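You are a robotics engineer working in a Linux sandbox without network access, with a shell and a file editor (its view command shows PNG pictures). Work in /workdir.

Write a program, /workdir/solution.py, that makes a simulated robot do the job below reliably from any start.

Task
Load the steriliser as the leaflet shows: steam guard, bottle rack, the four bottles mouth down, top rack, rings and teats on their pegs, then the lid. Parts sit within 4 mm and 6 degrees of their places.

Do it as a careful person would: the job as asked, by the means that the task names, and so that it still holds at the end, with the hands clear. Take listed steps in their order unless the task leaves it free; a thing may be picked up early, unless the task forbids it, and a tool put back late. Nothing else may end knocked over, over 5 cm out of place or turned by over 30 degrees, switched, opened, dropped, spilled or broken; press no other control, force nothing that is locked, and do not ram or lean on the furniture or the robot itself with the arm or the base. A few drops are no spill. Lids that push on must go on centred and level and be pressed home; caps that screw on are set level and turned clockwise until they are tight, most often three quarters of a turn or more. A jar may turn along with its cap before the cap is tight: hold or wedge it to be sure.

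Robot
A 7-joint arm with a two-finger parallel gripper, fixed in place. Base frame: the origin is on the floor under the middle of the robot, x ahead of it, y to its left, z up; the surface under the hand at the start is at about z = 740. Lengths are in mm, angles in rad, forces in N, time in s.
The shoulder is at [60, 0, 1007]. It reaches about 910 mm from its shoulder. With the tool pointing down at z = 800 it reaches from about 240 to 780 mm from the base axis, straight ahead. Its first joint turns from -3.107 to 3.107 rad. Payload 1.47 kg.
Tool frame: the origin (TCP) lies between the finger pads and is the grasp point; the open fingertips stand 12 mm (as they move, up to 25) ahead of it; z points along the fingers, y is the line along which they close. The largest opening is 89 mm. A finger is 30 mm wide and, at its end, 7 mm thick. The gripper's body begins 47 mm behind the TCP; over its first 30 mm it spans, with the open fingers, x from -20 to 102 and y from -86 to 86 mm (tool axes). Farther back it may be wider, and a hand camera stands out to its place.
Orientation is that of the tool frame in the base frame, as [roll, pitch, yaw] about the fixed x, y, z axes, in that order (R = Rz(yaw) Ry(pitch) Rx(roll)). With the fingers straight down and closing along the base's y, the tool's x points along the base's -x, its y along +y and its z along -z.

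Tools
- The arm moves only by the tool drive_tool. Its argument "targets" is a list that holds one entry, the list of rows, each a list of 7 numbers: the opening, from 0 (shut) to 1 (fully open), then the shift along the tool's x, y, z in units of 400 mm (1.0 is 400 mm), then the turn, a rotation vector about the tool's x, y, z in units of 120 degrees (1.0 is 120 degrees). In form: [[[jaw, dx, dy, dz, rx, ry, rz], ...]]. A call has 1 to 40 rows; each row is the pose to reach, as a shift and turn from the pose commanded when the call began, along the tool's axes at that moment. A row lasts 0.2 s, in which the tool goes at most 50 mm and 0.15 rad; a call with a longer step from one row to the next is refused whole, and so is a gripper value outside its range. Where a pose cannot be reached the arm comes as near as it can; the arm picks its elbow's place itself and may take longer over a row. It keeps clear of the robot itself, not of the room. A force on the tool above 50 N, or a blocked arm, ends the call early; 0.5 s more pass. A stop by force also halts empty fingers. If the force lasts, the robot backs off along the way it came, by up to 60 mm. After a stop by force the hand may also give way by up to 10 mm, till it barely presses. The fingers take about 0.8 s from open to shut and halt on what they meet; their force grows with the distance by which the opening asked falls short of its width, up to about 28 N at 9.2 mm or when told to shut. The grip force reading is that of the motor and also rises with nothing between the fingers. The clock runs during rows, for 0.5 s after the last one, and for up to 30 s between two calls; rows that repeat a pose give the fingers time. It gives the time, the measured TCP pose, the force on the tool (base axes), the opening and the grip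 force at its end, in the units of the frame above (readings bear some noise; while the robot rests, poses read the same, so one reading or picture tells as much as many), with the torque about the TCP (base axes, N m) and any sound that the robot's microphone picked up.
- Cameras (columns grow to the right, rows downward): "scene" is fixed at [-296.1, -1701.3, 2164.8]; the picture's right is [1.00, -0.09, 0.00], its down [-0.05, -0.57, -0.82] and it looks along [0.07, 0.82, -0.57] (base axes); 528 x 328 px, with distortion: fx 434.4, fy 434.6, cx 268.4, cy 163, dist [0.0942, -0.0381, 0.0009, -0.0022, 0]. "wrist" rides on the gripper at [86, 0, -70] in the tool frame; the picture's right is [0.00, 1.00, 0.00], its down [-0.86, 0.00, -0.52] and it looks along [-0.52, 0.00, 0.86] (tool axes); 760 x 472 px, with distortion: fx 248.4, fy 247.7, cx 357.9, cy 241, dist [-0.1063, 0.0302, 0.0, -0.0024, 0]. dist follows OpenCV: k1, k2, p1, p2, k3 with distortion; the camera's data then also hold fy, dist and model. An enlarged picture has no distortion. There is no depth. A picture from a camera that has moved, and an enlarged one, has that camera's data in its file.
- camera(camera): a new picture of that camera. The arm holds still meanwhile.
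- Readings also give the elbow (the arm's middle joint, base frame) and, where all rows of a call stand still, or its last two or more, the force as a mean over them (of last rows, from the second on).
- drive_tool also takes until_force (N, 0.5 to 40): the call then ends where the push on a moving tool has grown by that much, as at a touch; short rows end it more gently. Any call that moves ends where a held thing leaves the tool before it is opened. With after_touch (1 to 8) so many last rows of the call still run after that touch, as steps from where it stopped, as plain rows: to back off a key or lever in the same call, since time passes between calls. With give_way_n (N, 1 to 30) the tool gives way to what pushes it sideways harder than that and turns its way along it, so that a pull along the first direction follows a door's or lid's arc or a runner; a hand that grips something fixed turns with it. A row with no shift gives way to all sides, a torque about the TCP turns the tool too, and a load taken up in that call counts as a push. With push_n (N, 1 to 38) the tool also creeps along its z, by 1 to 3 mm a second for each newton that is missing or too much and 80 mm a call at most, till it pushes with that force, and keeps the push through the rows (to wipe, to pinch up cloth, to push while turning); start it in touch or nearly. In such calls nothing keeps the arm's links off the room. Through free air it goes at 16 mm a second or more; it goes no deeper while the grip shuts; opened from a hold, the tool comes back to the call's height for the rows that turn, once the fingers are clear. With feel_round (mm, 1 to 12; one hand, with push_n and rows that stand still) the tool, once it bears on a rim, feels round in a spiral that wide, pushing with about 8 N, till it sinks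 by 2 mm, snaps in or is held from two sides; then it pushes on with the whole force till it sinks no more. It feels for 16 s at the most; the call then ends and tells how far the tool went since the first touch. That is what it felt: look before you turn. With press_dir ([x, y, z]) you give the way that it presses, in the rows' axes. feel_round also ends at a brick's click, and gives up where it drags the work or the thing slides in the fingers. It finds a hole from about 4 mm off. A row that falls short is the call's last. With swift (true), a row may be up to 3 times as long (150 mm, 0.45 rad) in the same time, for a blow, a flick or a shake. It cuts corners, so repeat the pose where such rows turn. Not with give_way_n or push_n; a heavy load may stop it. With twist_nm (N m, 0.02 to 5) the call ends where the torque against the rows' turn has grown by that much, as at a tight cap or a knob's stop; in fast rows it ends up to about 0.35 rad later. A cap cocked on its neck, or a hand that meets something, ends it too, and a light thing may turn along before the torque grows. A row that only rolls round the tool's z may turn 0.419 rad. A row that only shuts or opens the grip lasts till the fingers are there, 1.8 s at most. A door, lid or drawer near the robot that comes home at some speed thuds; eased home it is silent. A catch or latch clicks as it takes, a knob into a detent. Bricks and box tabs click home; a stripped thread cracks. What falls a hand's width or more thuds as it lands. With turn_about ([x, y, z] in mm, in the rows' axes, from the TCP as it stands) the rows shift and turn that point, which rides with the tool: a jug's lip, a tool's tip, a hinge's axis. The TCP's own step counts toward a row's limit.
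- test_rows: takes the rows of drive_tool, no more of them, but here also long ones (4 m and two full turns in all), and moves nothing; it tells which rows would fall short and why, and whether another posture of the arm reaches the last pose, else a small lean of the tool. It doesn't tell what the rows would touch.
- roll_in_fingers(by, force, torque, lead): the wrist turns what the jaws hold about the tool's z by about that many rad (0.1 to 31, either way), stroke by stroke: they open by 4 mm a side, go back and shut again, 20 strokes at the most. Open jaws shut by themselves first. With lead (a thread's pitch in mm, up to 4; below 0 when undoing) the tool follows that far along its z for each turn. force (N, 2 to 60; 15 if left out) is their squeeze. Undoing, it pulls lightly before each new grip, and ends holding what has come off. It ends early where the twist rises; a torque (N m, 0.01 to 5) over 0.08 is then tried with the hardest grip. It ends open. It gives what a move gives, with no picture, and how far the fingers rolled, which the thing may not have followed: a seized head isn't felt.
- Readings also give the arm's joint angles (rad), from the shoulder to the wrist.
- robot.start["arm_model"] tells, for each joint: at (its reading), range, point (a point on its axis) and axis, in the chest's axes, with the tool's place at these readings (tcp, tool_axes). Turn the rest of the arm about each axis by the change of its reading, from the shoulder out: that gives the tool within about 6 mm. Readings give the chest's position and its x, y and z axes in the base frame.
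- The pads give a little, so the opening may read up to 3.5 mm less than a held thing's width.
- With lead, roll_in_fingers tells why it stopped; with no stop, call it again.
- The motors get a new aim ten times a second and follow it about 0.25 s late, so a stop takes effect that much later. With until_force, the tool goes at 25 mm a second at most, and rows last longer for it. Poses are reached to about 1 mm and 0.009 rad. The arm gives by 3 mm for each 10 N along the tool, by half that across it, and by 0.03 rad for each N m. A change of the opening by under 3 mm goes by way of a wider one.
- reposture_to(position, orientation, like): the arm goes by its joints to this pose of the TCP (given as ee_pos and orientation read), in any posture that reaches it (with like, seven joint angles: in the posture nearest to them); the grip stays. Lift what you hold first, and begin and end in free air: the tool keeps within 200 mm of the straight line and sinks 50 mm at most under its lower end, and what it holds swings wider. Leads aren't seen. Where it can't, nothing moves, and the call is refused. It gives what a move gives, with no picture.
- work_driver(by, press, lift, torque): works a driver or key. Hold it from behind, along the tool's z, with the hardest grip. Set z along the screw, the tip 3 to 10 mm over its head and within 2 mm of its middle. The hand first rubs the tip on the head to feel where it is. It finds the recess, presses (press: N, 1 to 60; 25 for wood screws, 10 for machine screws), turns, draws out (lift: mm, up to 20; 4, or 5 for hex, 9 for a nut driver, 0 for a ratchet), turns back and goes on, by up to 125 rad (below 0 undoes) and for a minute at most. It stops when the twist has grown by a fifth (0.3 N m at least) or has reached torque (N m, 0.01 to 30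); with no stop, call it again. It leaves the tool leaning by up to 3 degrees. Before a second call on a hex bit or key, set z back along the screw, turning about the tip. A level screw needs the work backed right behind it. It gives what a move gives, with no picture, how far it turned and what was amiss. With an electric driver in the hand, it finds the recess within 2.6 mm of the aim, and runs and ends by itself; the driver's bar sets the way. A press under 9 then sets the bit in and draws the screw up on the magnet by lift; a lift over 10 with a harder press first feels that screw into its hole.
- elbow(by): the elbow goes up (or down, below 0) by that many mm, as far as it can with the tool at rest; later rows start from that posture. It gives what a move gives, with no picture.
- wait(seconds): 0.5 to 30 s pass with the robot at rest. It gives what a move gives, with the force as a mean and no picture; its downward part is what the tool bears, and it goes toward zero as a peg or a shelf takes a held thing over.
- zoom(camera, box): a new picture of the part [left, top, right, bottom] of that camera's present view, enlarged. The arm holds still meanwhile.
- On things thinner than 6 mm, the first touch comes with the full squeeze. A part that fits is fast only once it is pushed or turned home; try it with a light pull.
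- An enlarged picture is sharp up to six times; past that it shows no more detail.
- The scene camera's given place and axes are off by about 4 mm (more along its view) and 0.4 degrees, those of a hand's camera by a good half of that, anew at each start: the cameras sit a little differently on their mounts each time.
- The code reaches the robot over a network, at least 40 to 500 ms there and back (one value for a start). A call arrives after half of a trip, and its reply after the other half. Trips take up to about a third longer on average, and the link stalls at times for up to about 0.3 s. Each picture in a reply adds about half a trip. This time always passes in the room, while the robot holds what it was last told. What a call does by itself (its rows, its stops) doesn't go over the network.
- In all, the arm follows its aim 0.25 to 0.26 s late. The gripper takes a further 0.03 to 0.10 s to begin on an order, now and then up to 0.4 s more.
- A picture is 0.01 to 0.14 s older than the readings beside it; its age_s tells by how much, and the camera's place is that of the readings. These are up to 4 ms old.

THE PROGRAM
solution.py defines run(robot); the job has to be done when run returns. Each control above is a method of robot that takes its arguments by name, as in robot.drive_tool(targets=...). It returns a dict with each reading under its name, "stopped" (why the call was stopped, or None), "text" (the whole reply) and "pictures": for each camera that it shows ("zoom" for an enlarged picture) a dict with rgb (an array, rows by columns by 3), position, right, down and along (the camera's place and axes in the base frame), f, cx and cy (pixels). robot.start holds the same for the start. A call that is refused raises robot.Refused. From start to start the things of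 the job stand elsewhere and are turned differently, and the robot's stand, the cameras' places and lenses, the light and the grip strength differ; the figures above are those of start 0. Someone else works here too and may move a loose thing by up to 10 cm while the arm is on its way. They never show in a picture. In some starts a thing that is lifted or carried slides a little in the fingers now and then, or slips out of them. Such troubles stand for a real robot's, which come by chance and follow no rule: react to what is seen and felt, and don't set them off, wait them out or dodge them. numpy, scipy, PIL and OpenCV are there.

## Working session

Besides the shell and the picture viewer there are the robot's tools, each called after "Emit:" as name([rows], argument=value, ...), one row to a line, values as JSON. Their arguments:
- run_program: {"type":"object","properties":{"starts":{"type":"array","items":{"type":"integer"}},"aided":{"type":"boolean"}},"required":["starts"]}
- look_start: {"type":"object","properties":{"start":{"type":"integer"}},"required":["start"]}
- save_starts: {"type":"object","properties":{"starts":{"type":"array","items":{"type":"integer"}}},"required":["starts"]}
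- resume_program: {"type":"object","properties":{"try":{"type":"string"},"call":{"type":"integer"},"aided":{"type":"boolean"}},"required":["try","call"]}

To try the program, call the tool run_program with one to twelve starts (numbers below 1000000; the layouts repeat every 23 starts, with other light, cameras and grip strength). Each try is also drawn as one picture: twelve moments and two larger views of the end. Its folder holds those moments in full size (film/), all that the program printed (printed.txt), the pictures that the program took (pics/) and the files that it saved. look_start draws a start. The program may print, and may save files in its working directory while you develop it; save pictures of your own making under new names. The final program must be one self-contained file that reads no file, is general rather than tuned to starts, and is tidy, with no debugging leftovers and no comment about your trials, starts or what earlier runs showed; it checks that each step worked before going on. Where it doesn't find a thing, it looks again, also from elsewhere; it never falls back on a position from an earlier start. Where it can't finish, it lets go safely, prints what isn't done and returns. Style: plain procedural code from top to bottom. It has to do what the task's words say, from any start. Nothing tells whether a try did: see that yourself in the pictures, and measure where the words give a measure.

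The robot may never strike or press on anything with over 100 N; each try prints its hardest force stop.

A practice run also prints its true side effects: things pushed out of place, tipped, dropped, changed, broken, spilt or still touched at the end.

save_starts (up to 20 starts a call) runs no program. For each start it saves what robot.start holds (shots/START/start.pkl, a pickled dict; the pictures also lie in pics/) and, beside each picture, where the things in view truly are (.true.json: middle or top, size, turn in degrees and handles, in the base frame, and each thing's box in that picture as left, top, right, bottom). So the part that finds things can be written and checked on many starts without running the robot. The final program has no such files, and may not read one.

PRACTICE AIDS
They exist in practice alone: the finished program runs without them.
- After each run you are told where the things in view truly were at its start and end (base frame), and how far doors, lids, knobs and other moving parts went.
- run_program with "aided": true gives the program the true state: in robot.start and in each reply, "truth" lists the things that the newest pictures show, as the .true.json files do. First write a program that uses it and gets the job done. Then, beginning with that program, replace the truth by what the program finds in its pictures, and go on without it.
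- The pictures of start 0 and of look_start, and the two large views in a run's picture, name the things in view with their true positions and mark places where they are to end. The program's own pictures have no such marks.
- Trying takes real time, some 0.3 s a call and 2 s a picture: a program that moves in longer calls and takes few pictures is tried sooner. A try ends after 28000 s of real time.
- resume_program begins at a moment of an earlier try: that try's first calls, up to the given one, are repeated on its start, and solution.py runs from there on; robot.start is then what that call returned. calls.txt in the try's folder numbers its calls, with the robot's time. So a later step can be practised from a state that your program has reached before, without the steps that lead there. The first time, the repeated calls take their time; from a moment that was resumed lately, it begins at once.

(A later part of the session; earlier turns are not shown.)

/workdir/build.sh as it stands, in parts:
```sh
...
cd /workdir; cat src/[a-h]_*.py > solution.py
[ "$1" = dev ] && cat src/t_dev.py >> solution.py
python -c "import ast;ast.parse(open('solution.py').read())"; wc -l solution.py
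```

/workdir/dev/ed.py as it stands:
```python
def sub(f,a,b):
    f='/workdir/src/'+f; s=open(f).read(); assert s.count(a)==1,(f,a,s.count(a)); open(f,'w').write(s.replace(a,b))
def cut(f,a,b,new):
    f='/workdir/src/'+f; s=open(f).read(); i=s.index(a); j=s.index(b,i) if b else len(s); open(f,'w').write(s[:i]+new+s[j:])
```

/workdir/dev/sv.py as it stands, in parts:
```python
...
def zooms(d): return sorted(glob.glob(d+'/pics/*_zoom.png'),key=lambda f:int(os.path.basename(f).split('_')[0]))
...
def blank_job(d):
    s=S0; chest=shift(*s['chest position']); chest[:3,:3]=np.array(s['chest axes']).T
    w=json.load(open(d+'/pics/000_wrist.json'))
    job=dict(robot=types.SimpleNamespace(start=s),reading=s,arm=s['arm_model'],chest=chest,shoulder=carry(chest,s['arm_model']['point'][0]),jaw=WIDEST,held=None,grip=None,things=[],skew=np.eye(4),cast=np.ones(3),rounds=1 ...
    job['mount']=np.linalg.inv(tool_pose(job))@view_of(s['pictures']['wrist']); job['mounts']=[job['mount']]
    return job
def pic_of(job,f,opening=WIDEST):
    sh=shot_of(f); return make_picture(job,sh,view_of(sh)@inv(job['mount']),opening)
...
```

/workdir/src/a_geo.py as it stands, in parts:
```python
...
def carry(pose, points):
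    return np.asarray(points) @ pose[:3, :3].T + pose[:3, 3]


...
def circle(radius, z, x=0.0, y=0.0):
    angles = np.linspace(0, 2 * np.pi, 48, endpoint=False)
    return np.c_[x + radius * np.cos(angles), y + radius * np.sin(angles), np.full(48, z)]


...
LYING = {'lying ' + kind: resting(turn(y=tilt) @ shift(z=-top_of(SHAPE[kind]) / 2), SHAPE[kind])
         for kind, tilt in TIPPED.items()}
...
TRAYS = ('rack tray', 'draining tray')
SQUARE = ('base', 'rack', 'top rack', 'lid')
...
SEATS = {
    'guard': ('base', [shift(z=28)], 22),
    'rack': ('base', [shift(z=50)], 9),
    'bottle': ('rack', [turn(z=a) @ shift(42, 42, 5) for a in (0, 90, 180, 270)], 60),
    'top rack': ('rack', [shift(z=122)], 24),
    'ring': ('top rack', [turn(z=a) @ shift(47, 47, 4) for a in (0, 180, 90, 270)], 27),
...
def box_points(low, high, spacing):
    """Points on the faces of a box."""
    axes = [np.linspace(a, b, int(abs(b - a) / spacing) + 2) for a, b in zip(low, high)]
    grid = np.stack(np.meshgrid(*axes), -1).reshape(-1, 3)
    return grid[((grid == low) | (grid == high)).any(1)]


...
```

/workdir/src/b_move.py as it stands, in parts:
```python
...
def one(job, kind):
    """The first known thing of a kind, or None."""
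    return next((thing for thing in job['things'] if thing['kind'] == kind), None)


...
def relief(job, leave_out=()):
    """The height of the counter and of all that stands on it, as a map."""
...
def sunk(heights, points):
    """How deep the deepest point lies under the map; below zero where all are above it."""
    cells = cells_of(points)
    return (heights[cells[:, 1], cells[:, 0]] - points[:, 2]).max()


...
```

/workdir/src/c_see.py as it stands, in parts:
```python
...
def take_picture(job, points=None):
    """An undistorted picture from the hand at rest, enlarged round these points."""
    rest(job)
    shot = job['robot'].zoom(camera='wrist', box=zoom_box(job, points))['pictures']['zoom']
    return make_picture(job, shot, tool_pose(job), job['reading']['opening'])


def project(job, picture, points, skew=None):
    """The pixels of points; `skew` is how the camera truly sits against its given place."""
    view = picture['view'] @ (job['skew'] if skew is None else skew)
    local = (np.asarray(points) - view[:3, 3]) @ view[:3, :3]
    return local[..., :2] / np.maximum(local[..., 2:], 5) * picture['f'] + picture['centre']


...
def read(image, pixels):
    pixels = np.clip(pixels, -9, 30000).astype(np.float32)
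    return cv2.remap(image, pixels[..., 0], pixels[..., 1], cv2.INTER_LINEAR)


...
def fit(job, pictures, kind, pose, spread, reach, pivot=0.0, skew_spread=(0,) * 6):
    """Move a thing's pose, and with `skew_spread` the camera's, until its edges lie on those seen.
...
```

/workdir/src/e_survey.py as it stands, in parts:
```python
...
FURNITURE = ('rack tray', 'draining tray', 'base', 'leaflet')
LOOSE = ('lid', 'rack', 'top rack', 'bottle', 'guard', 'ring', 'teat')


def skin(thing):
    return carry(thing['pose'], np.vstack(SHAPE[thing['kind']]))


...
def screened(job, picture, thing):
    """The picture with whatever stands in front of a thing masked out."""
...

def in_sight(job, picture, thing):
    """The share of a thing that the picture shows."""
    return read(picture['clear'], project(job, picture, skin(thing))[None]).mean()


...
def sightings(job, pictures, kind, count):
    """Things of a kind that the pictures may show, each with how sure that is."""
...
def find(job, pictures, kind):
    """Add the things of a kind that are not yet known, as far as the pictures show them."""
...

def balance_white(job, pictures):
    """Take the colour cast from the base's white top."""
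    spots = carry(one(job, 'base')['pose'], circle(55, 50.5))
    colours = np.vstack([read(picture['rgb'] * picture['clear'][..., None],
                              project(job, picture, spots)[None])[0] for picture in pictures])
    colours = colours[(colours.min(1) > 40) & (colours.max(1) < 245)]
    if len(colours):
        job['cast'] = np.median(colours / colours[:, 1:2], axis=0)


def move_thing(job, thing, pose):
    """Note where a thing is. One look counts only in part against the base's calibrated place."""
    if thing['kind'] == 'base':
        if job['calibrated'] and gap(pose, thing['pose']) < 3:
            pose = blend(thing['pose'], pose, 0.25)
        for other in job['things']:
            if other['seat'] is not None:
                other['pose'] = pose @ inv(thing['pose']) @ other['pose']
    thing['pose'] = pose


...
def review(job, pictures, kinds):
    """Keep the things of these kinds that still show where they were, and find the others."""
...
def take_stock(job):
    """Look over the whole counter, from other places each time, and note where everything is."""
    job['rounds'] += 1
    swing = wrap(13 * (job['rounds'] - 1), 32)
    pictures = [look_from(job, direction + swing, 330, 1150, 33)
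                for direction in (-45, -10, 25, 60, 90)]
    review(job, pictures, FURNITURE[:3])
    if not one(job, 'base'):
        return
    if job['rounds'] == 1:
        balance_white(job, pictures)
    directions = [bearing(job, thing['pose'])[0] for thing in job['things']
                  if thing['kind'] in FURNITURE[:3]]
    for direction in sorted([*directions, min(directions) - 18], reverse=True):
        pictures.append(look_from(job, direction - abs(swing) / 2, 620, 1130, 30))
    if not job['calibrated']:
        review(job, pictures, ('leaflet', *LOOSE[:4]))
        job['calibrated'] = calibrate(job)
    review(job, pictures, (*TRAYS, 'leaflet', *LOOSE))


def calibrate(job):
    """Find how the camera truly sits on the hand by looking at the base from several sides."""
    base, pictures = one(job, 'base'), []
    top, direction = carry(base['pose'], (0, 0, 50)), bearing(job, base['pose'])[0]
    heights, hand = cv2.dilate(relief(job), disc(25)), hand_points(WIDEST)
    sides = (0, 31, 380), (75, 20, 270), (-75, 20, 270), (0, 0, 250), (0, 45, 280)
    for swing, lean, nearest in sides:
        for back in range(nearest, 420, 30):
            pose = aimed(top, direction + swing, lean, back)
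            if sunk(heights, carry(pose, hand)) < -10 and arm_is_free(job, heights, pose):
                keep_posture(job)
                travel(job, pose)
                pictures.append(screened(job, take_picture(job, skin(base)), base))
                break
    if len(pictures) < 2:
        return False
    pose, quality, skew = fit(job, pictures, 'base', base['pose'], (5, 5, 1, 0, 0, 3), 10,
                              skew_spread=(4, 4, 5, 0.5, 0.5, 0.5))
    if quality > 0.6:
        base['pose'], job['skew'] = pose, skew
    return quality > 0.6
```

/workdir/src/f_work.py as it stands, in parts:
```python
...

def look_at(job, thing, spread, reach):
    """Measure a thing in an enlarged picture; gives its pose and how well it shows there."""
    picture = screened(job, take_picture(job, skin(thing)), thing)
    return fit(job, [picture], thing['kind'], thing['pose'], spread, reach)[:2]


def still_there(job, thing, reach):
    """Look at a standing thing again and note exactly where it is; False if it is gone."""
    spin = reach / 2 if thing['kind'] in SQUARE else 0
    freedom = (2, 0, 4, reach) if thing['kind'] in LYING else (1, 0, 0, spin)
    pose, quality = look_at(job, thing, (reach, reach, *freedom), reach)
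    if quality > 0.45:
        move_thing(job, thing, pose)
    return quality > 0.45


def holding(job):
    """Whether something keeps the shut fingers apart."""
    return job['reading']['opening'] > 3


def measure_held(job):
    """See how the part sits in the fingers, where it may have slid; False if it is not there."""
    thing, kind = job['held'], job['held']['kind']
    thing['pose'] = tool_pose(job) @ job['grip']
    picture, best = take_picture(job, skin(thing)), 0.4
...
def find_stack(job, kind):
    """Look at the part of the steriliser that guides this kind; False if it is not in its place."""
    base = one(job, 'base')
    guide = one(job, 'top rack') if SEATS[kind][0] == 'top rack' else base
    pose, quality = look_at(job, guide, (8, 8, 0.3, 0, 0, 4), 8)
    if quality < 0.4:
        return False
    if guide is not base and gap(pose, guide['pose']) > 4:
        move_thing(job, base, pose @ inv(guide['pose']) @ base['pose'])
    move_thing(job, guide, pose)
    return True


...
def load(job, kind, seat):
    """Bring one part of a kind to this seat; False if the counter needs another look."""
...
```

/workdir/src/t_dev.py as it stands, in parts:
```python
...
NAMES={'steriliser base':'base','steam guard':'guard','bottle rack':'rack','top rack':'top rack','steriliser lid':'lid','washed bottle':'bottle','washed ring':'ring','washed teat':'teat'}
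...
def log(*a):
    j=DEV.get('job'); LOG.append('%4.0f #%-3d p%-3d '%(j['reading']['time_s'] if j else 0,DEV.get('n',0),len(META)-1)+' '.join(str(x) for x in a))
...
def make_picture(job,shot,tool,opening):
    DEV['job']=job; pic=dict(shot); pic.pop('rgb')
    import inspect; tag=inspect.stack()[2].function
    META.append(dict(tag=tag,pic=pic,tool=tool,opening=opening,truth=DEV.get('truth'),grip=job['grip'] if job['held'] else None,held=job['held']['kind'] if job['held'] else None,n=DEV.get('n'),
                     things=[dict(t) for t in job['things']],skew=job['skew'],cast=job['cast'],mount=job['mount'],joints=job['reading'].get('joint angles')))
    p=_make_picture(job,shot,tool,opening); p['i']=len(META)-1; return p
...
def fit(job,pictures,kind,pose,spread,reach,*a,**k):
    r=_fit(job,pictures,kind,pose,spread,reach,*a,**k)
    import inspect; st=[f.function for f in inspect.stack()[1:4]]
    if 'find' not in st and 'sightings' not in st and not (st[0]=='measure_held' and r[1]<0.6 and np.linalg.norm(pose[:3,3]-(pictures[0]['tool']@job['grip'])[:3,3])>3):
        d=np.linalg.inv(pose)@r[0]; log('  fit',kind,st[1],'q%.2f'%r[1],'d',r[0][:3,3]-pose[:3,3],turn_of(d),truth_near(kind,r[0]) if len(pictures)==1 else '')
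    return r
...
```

View /workdir/view/a.png

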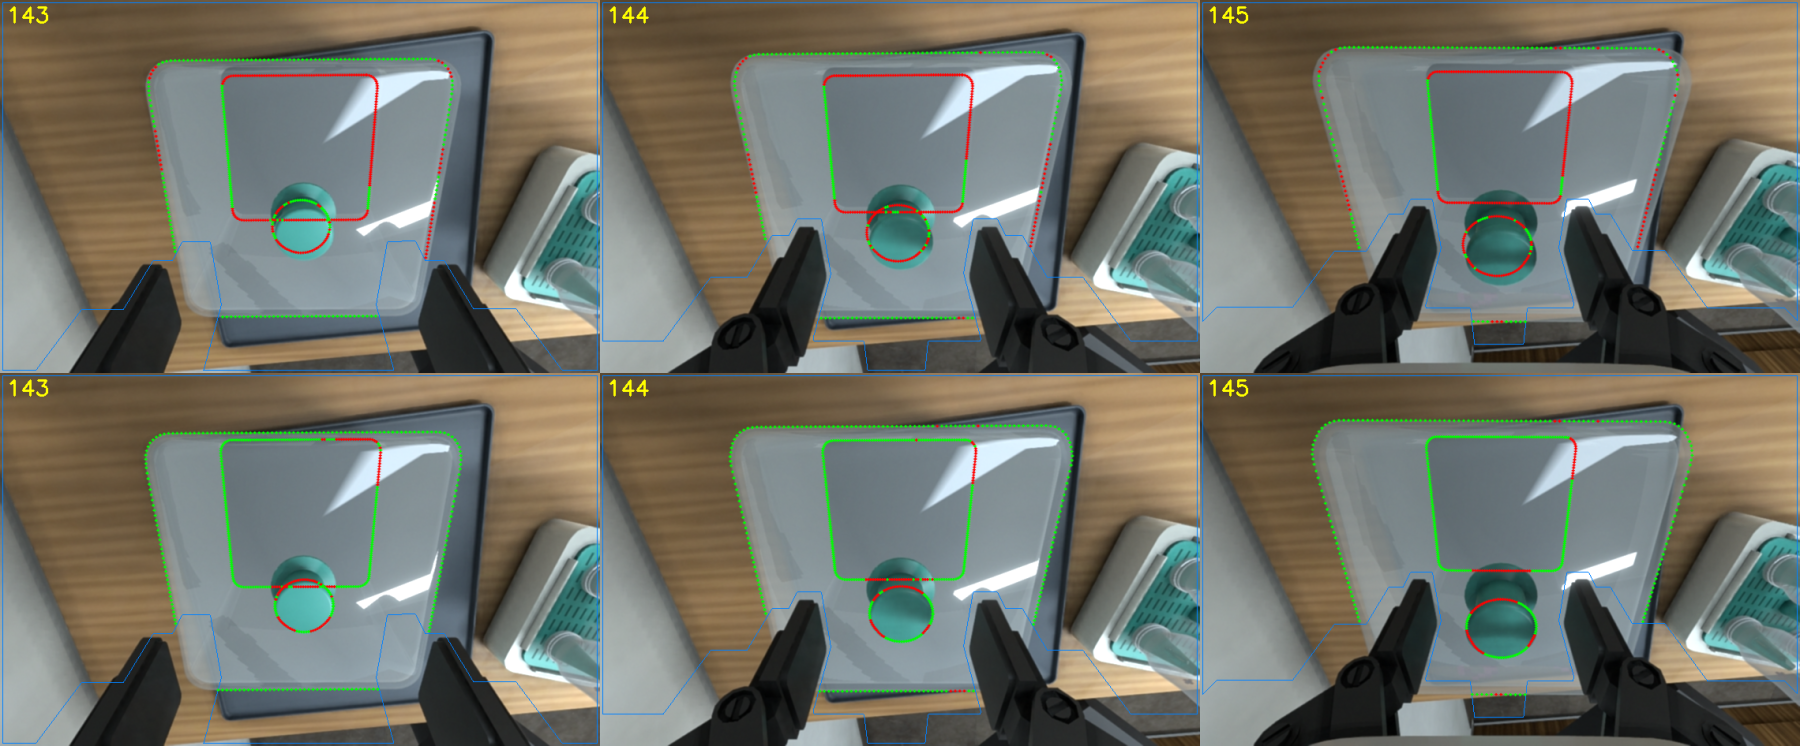

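```bash
cd /workdir/dev; export OMP_NUM_THREADS=1; cat ed.py; python - <<'EOF'
from ed import *
cut('f_work.py','def look_at(','def holding(','''def still_there(job, thing, reach):
    """Look at a loose part again and note exactly where it is; False if it is gone.

    A part that fell may rest tilted on a tray's rim, so a poor level fit is tried with a tilt.
    """
    kind, picture = thing['kind'], picture_of(job, thing)
    spin = reach / 2 if kind in SQUARE else 0
    freedom = (2, 0, 4, reach) if kind in LYING else (1, 0, 0, spin)
    pose, quality, _ = fit(job, [picture], kind, thing['pose'], (reach, reach, *freedom), reach)
    if quality < 0.6 and kind not in LYING:
        tilted, better, _ = fit(job, [picture], kind, pose, (reach, reach, 4, 6, 6, spin), 8)
        if better > max(quality + 0.2, 0.6):
            pose, quality = tilted, better
    if quality > 0.45:
        move_thing(job, thing, pose)
    return quality > 0.45


''')
sub('f_work.py','''    pose, quality = look_at(job, guide, (8, 8, 0.3, 0, 0, 4), 8)
''','''    pose, quality, _ = fit(job, [picture_of(job, guide)], guide['kind'], guide['pose'],
                           (8, 8, 0.3, 0, 0, 4), 8)
''')
sub('f_work.py','''        picture = screened(job, take_picture(job, skin(thing)), thing)
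        upright''','''        picture = picture_of(job, thing)
        upright''')
sub('e_survey.py','''def in_sight(''','''def picture_of(job, thing):
    """A new picture, enlarged round a thing, with whatever hides it masked out."""
    return screened(job, take_picture(job, skin(thing)), thing)


def in_sight(''')
sub('e_survey.py','pictures.append(screened(job, take_picture(job, skin(base)), base))','pictures.append(picture_of(job, base))')
cut('e_survey.py','def balance_white(','def move_thing(','''def balance_colours(job, pictures):
    """Take the colour cast from the draining tray, which is too dark to be overexposed."""
    spots = carry(one(job, 'draining tray')['pose'], box_points((-140, -110, 4), (140, 40, 4), 20))
    colours = np.vstack([read(picture['rgb'] * picture['clear'][..., None],
                              project(job, picture, spots)[None])[0] for picture in pictures])
    colours = colours[colours.min(1) > 15]
    if len(colours):
        job['cast'] = np.median(colours / colours[:, 1:2], axis=0) / TRAY_TINT


''')
sub('e_survey.py','''    if job['rounds'] == 1:
        balance_white(job, pictures)
''','''    if one(job, 'draining tray') and not job['calibrated']:
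        balance_colours(job, pictures)
''')
sub('e_survey.py',''''ring', 'teat')
''',''''ring', 'teat')
TRAY_TINT = (0.913, 1.0, 1.138)
''')
EOF
cd ..; grep -n "look_at\|balance_white" src/*.py dev/*.py | head; cat dev/regress.py | head -40
```

```text
def sub(f,a,b):
    f='/workdir/src/'+f; s=open(f).read(); assert s.count(a)==1,(f,a,s.count(a)); open(f,'w').write(s.replace(a,b))
def cut(f,a,b,new):
    f='/workdir/src/'+f; s=open(f).read(); i=s.index(a); j=s.index(b,i) if b else len(s); open(f,'w').write(s[:i]+new+s[j:])
src/t_survey.py:19:    balance_white(job,P)
dev/events.py:16:            if i>14 and m['tag']!='look_at' or i>14 and not (M[i-1]['held']==k):
dev/lid2.py:9:        if not(job['held'] is t or M[i]['tag'] in('look_at','g','check_seat')) : continue
dev/plan2.py:5:    M=loadrun(d); i=next(k for k,m in enumerate(M) if m['tag']=='look_at'); job=jobat(M,i); job['jaw']=WIDEST; job['calibrated']=True
from rv import *
import time
O=types.ModuleType('O')
exec(compile(''.join(open('src_bak_019/'+f).read() for f in sorted(os.listdir('src_bak_019')) if f[0] in 'abcdefg'),'old','exec'),O.__dict__)
for d in sys.argv[1:]:
    M=loadrun(d); res=[]
    for X in (O,S):
        t=time.time()
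        job=jobat(M,8); job['things']=[]; job['calibrated']=False; job['skew']=M[20]['skew']; job['cast']=M[20]['cast']
        P=[X.make_picture(job,dict(M[i]['pic'],rgb=rgb(M[i])),M[i]['tool'],M[i]['opening']) for i in range(9)]
        X.review(job,P,(*FURNITURE,*LOOSE)); r=[t['pose'] for t in job['things']]
        X.review(job,P,(*FURNITURE,*LOOSE)); r+=[t['pose'] for t in job['things']]
        for k in ('guard','rack','lid'):
            w=X.plan_pick(job,one(job,k),one(job,'base')['pose']@SEATS[k][1][0]); r.append(w['pose'])
        r+=X.route(job,X.relief(job),hand_points(80),r[-3],r[-1])[0]
        res.append(np.array(r)); print(len(job['things']),round(time.time()-t,1),end=' | ')
    print(d,abs(res[0]-res[1]).max())
```

```bash
cd /workdir/dev; export OMP_NUM_THREADS=1; python - <<'EOF'
from ed import *
sub('t_dev.py',"tag=inspect.stack()[2].function","st=inspect.stack(); tag=st[3 if st[2].function=='picture_of' else 2].function")
sub('t_dev.py',"log('  fit',kind,st[1],","log('  fit',kind,st[0],")
EOF
sed -i "s/m\['tag'\]=='look_at'/m['tag'] in ('look_at','still_there')/" plan2.py
cat > margin.py <<'EOF'
from sv import *
D=pickle.load(open('dev/sv.pkl','rb'))
def truth_of(n):
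    T=set()
    for m,x in D.items():
        if m%23==n%23 and 'truth' in x and (m==n or 'truth' not in D[n]): T|=x['truth']
    if not T:
        for f in glob.glob(f'shots/{n%23}/**/*.true.json',recursive=True):
            j=json.load(open(f)); j=j if isinstance(j,list) else j.get('things',[])
            T|={(t['name'],tuple(np.round(t['centre']))) for t in j if 'centre' in t}
    return [(NAMES[a],np.array(c)) for a,c in T if a in NAMES]
def prepared(n):
    x=D[n]; job=blank_job(x['d']); job['things']=[dict(t) for t in x['furniture']]; job['doubts']=[]; F=zooms(x['d']); P=[pic_of(job,f) for f in F[:9]]
    balance_colours(job,P[:5])
    if 'skew' in x: job['skew']=x['skew']
    else:
        base=one(job,'base'); top=carry(base['pose'],(0,0,50)); C=[]
        for f in F[9:14]:
            p=pic_of(job,f); 
            if norm(carry(inv(p['view']),top)[:2])<25: C.append(p)
        x['skew']=job['skew']=fit(job,C,'base',base['pose'],(5,5,1,0,0,3),10,skew_spread=(4,4,5,.5,.5,.5))[2]
    return job,P
if __name__=='__main__':
  part,of=map(int,sys.argv[1].split('/')); N=[int(a) for a in sys.argv[2:]] or sorted(D)
  for n in N[part::of]:
    job,P=prepared(n); T=truth_of(n); line='%3d'%n
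    review(job,P,(*FURNITURE,))
    for kind in LOOSE:
        cnt=len(SEATS[kind][1]); found=sightings(job,P,kind,cnt+3); tr=[c for k,c in T if k==kind]
        trays=[t for t in job['things'] if t['kind'] in TRAYS]; H=relief(job,trays)
        found=sorted([(s,t) for s,t in found if not sunk(H,carry(t['pose'],circle(5,5)))>0],key=lambda c:-c[0])
        ok=[s for s,t in found if any(norm(t['pose'][:2,3]-c[:2])<10 for c in tr)]; no=[s for s,t in found if not any(norm(t['pose'][:2,3]-c[:2])<10 for c in tr)]
        line+=' | %s %d %.2f/%.2f'%(kind[:4],len(ok),min(ok,default=0),max(no,default=0))
        find(job,P,kind) if kind!='teat' else None
    print(line,flush=True)
EOF
cd ..; (python dev/margin.py 0/2 > /tmp/m0.txt 2>&1 &) ; timeout 560 python dev/margin.py 1/2 > /tmp/m1.txt 2>&1; sort -n /tmp/m0.txt /tmp/m1.txt
```

```text
 26 | lid 1 1.37/0.00 | rack 1 3.44/2.24 | top  1 1.55/0.00 | bott 4 1.34/0.77 | guar 1 1.59/0.00 | ring 4 1.31/0.00 | teat 4 1.29/0.00
 27 | lid 1 1.38/0.00 | rack 1 3.46/2.33 | top  1 1.53/0.00 | bott 4 1.36/0.72 | guar 1 1.59/0.00 | ring 4 1.36/0.00 | teat 4 1.26/0.00
 28 | lid 1 1.30/0.00 | rack 1 3.48/2.07 | top  1 1.55/0.00 | bott 4 1.17/0.82 | guar 1 1.59/0.71 | ring 4 1.35/0.00 | teat 3 1.39/1.35
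 29 | lid 1 1.31/0.00 | rack 1 3.52/2.14 | top  1 1.56/0.00 | bott 4 1.19/0.00 | guar 1 1.59/0.00 | ring 4 1.33/0.00 | teat 3 1.30/1.30
 30 | lid 1 1.40/0.00 | rack 1 3.50/2.54 | top  1 1.51/0.00 | bott 4 1.32/0.76 | guar 1 1.59/0.00 | ring 4 1.36/0.00 | teat 3 1.33/1.31
 31 | lid 1 1.31/0.00 | rack 1 3.53/2.03 | top  1 1.56/0.00 | bott 4 1.36/0.80 | guar 1 1.59/0.00 | ring 4 1.33/0.00 | teat 3 1.24/1.48
 32 | lid 1 1.33/0.00 | rack 1 3.46/2.40 | top  1 1.53/0.00 | bott 4 1.45/0.84 | guar 1 1.43/0.00 | ring 4 1.31/0.00 | teat 3 1.20/1.46
 34 | lid 1 1.40/0.00 | rack 1 3.52/2.41 | top  1 1.56/0.00 | bott 4 1.26/0.00 | guar 1 1.59/0.00 | ring 4 1.26/0.00 | teat 3 1.33/1.35
 35 | lid 1 1.37/0.00 | rack 1 3.50/2.20 | top  1 1.58/0.00 | bott 4 1.34/0.77 | guar 1 1.59/0.00 | ring 4 1.41/0.00 | teat 3 1.27/1.29
 36 | lid 1 1.31/0.00 | rack 1 3.50/2.12 | top  1 1.54/0.00 | bott 4 1.44/0.00 | guar 1 1.59/0.00 | ring 4 1.35/0.00 | teat 3 1.36/1.47
 44 | lid 1 1.34/0.00 | rack 1 3.50/2.14 | top  1 1.55/0.00 | bott 4 1.33/0.00 | guar 1 1.59/0.00 | ring 4 1.29/0.00 | teat 3 1.29/1.37
 46 | lid 1 1.31/0.00 | rack 1 3.46/2.02 | top  1 1.54/0.00 | bott 4 1.27/0.84 | guar 1 1.59/0.00 | ring 4 1.30/0.00 | teat 3 1.24/1.34
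 47 | lid 1 1.32/0.00 | rack 1 3.52/1.97 | top  1 1.55/0.00 | bott 4 1.30/0.76 | guar 1 1.59/0.00 | ring 4 1.33/0.00 | teat 3 1.04/1.39
 48 | lid 1 1.39/0.00 | rack 1 3.51/2.18 | top  1 1.56/0.00 | bott 4 1.26/0.76 | guar 1 1.59/0.00 | ring 4 1.36/0.00 | teat 4 1.28/0.00
 52 | lid 1 1.30/0.00 | rack 1 3.52/2.16 | top  1 1.56/0.00 | bott 4 1.22/0.71 | guar 1 1.59/0.00 | ring 4 1.35/0.00 | teat 3 1.34/1.35
 53 | lid 1 1.40/0.00 | rack 1 3.45/2.50 | top  1 1.47/0.00 | bott 4 1.30/0.77 | guar 1 1.59/0.00 | ring 4 1.36/0.00 | teat 3 1.28/1.37
 56 | lid 1 1.34/0.00 | rack 1 3.47/2.40 | top  1 1.54/0.00 | bott 4 1.34/0.80 | guar 1 1.50/0.00 | ring 4 1.35/0.00 | teat 3 1.14/1.34
 58 | lid 1 1.37/0.00 | rack 1 3.53/2.23 | top  1 1.56/0.00 | bott 4 1.35/0.79 | guar 1 1.59/0.00 | ring 4 1.34/0.00 | teat 3 1.31/1.35
 60 | lid 1 1.42/0.00 | rack 1 3.52/2.07 | top  1 1.56/0.00 | bott 4 1.40/0.78 | guar 1 1.59/0.00 | ring 4 1.34/0.00 | teat 3 1.21/1.46
 61 | lid 1 1.33/0.00 | rack 1 3.53/2.31 | top  1 1.56/0.00 | bott 4 1.26/0.77 | guar 1 1.59/0.00 | ring 4 1.35/0.00 | teat 3 1.19/1.33
 62 | lid 1 1.36/0.00 | rack 1 3.46/2.27 | top  1 1.56/0.00 | bott 4 1.38/0.87 | guar 1 1.59/0.00 | ring 4 1.30/0.00 | teat 3 1.22/1.43
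 63 | lid 1 1.23/0.00 | rack 1 3.50/2.01 | top  1 1.54/0.00 | bott 4 0.96/0.83 | guar 1 1.60/0.77 | ring 4 1.34/0.00 | teat 3 1.27/1.52
 64 | lid 1 1.36/0.00 | rack 1 3.43/2.22 | top  1 1.56/0.00 | bott 4 1.28/0.89 | guar 1 1.59/0.00 | ring 4 1.21/0.00 | teat 3 1.21/1.41
 65 | lid 1 1.35/0.00 | rack 1 3.49/2.28 | top  1 1.56/0.00 | bott 4 1.29/0.74 | guar 1 1.59/0.00 | ring 4 1.38/0.00 | teat 3 1.29/1.30
 66 | lid 1 1.33/0.00 | rack 1 3.45/2.04 | top  1 1.53/0.00 | bott 4 1.28/0.91 | guar 1 1.47/0.00 | ring 4 1.33/0.00 | teat 3 1.09/1.41
 70 | lid 1 1.33/0.00 | rack 1 3.52/1.99 | top  1 1.55/0.00 | bott 4 1.32/0.74 | guar 1 1.59/0.00 | ring 4 1.38/0.00 | teat 4 1.27/0.00
 75 | lid 1 1.29/0.00 | rack 1 3.50/2.14 | top  1 1.55/0.00 | bott 4 1.15/0.72 | guar 1 1.59/0.00 | ring 4 1.34/0.00 | teat 4 1.33/0.00
 79 | lid 1 1.36/0.00 | rack 1 3.46/2.48 | top  1 1.51/0.00 | bott 4 1.41/0.84 | guar 1 1.47/0.00 | ring 4 1.36/0.00 | teat 3 1.21/1.23
 85 | lid 1 1.34/0.00 | rack 1 3.49/2.36 | top  1 1.58/0.00 | bott 4 1.33/0.89 | guar 1 1.59/0.00 | ring 4 1.33/0.00 | teat 3 1.28/1.40
 88 | lid 1 1.33/0.00 | rack 1 3.53/2.27 | top  1 1.56/0.00 | bott 4 1.29/0.00 | guar 1 1.59/0.00 | ring 4 1.34/0.00 | teat 4 1.33/0.00
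101 | lid 1 1.35/0.00 | rack 1 3.44/2.36 | top  1 1.54/0.00 | bott 4 1.44/0.85 | guar 1 1.45/0.00 | ring 4 1.33/0.00 | teat 3 1.17/1.41
102 | lid 1 1.37/0.00 | rack 1 3.48/2.40 | top  1 1.51/0.00 | bott 4 1.40/0.76 | guar 1 1.48/0.00 | ring 4 1.34/0.00 | teat 3 1.16/1.15
103 | lid 1 1.40/0.00 | rack 1 3.42/2.43 | top  1 1.54/0.00 | bott 4 1.28/0.83 | guar 1 1.58/0.00 | ring 4 1.35/0.00 | teat 3 1.42/1.16
104 | lid 1 1.40/0.00 | rack 1 3.51/2.21 | top  1 1.54/0.00 | bott 4 1.27/0.80 | guar 1 1.59/0.00 | ring 4 1.35/0.00 | teat 3 1.38/1.34
105 | lid 1 1.26/0.00 | rack 1 3.50/2.14 | top  1 1.55/0.00 | bott 4 1.40/0.70 | guar 1 1.59/0.00 | ring 4 1.37/0.00 | teat 4 1.34/0.00
106 | lid 1 1.44/0.00 | rack 1 3.48/2.06 | top  1 1.54/0.00 | bott 4 1.42/0.76 | guar 1 1.59/0.00 | ring 4 1.31/0.00 | teat 3 1.21/1.47
107 | lid 1 1.32/0.00 | rack 1 3.52/2.25 | top  1 1.54/0.00 | bott 4 1.24/0.00 | guar 1 1.59/0.00 | ring 4 1.33/0.00 | teat 3 1.22/1.49
108 | lid 1 1.36/0.00 | rack 1 3.52/2.36 | top  1 1.56/0.00 | bott 4 1.37/0.82 | guar 1 1.59/0.00 | ring 4 1.30/0.00 | teat 3 1.14/1.32
```

```bash
cd /workdir; export OMP_NUM_THREADS=1; pkill -f margin.py; sed -i 's/no=\[s for s,t in found if not any(norm(t\[.pose.\]\[:2,3\]-c\[:2\])<10 for c in tr)\]/no=[s for s,t in found if not any(norm(t["pose"][:2,3]-c[:2])<10 for c in tr)]\n        if kind=="teat" and len(ok)==3 and no: ok.append(no.pop(0))/' dev/margin.py; N="109 110 111 112 121 127 129 131 132 133 134 135 136 137 138 139 140 141 142 143 144 145 146 147 148 149 150 151 152 153 154"; (python dev/margin.py 0/2 $N > /tmp/m0.txt 2>&1 &) ; timeout 560 python dev/margin.py 1/2 $N > /tmp/m1.txt 2>&1; sleep 15; sort -n /tmp/m0.txt /tmp/m1.txt | cut -c1-4,64-
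```

```text
109 ott 4 1.14/0.77 | guar 1 1.59/0.00 | ring 4 1.30/0.00 | teat 4 1.10/0.00
110 ott 4 1.27/0.83 | guar 1 1.59/0.00 | ring 4 1.25/0.00 | teat 4 1.29/0.00
111 ott 4 1.29/0.00 | guar 1 1.59/0.00 | ring 4 1.35/0.00 | teat 4 1.26/0.00
112 ott 4 1.31/0.84 | guar 1 1.46/0.00 | ring 4 1.31/0.00 | teat 4 1.12/0.00
121 ott 4 1.13/0.00 | guar 1 1.59/0.00 | ring 4 1.32/0.00 | teat 4 1.20/0.00
127 ott 4 1.30/0.70 | guar 1 1.59/0.00 | ring 4 1.30/0.00 | teat 4 1.30/0.00
129 ott 4 1.38/0.71 | guar 1 1.59/0.00 | ring 4 1.31/0.00 | teat 4 1.30/0.00
131 ott 4 1.37/0.89 | guar 1 1.59/0.00 | ring 4 1.27/0.00 | teat 4 1.23/0.00
132 ott 4 1.02/0.71 | guar 1 1.59/0.74 | ring 4 1.37/0.00 | teat 4 1.05/0.00
133 ott 4 1.29/0.92 | guar 1 1.59/0.00 | ring 4 1.26/0.00 | teat 4 1.21/0.00
134 ott 4 1.18/0.78 | guar 1 1.59/0.00 | ring 4 1.34/0.00 | teat 4 1.25/0.00
135 ott 4 1.32/0.89 | guar 1 1.46/0.00 | ring 4 1.35/0.00 | teat 4 1.19/0.00
136 ott 4 1.31/0.75 | guar 1 1.59/0.70 | ring 4 1.32/0.00 | teat 4 1.29/0.00
137 ott 4 1.34/0.72 | guar 1 1.58/0.00 | ring 4 1.31/0.00 | teat 2 1.27/1.49
138 ott 4 1.17/0.89 | guar 1 1.58/0.00 | ring 4 1.33/0.00 | teat 4 1.27/0.00
139 ott 4 1.36/0.00 | guar 1 1.59/0.00 | ring 4 1.36/0.00 | teat 4 1.26/0.00
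140 ott 4 1.26/0.77 | guar 1 1.59/0.00 | ring 4 1.34/0.00 | teat 4 1.23/0.00
141 ott 4 1.33/0.71 | guar 1 1.59/0.00 | ring 4 1.34/0.00 | teat 4 1.20/0.00
142 ott 4 1.35/0.75 | guar 1 1.59/0.00 | ring 4 1.36/0.00 | teat 4 1.33/0.00
143 ott 4 1.24/0.79 | guar 1 1.59/0.73 | ring 4 1.31/0.00 | teat 4 1.24/0.00
144 ott 4 1.14/0.71 | guar 1 1.55/0.00 | ring 4 1.28/0.00 | teat 4 1.26/0.00
145 ott 4 1.33/0.71 | guar 1 1.59/0.00 | ring 4 1.38/0.00 | teat 4 1.29/0.00
146 ott 4 1.35/0.71 | guar 1 1.59/0.00 | ring 4 1.34/0.00 | teat 4 1.24/0.00
147 ott 4 1.42/0.85 | guar 1 1.39/0.00 | ring 4 1.33/0.00 | teat 4 1.24/0.00
148 ott 4 1.40/0.76 | guar 1 1.47/0.00 | ring 4 1.33/0.00 | teat 4 1.18/0.00
149 ott 4 1.26/0.76 | guar 1 1.59/0.00 | ring 4 1.35/0.00 | teat 4 1.28/0.00
150 ott 4 1.27/0.00 | guar 1 1.59/0.00 | ring 4 1.34/0.00 | teat 4 1.33/0.00
151 ott 4 1.45/0.77 | guar 1 1.59/0.00 | ring 4 1.30/0.00 | teat 4 1.37/0.00
152 ott 4 1.38/0.71 | guar 1 1.59/0.00 | ring 4 1.32/0.00 | teat 4 1.16/0.00
153 ott 4 1.27/0.72 | guar 1 1.59/0.74 | ring 4 1.32/0.00 | teat 4 1.35/0.00
```

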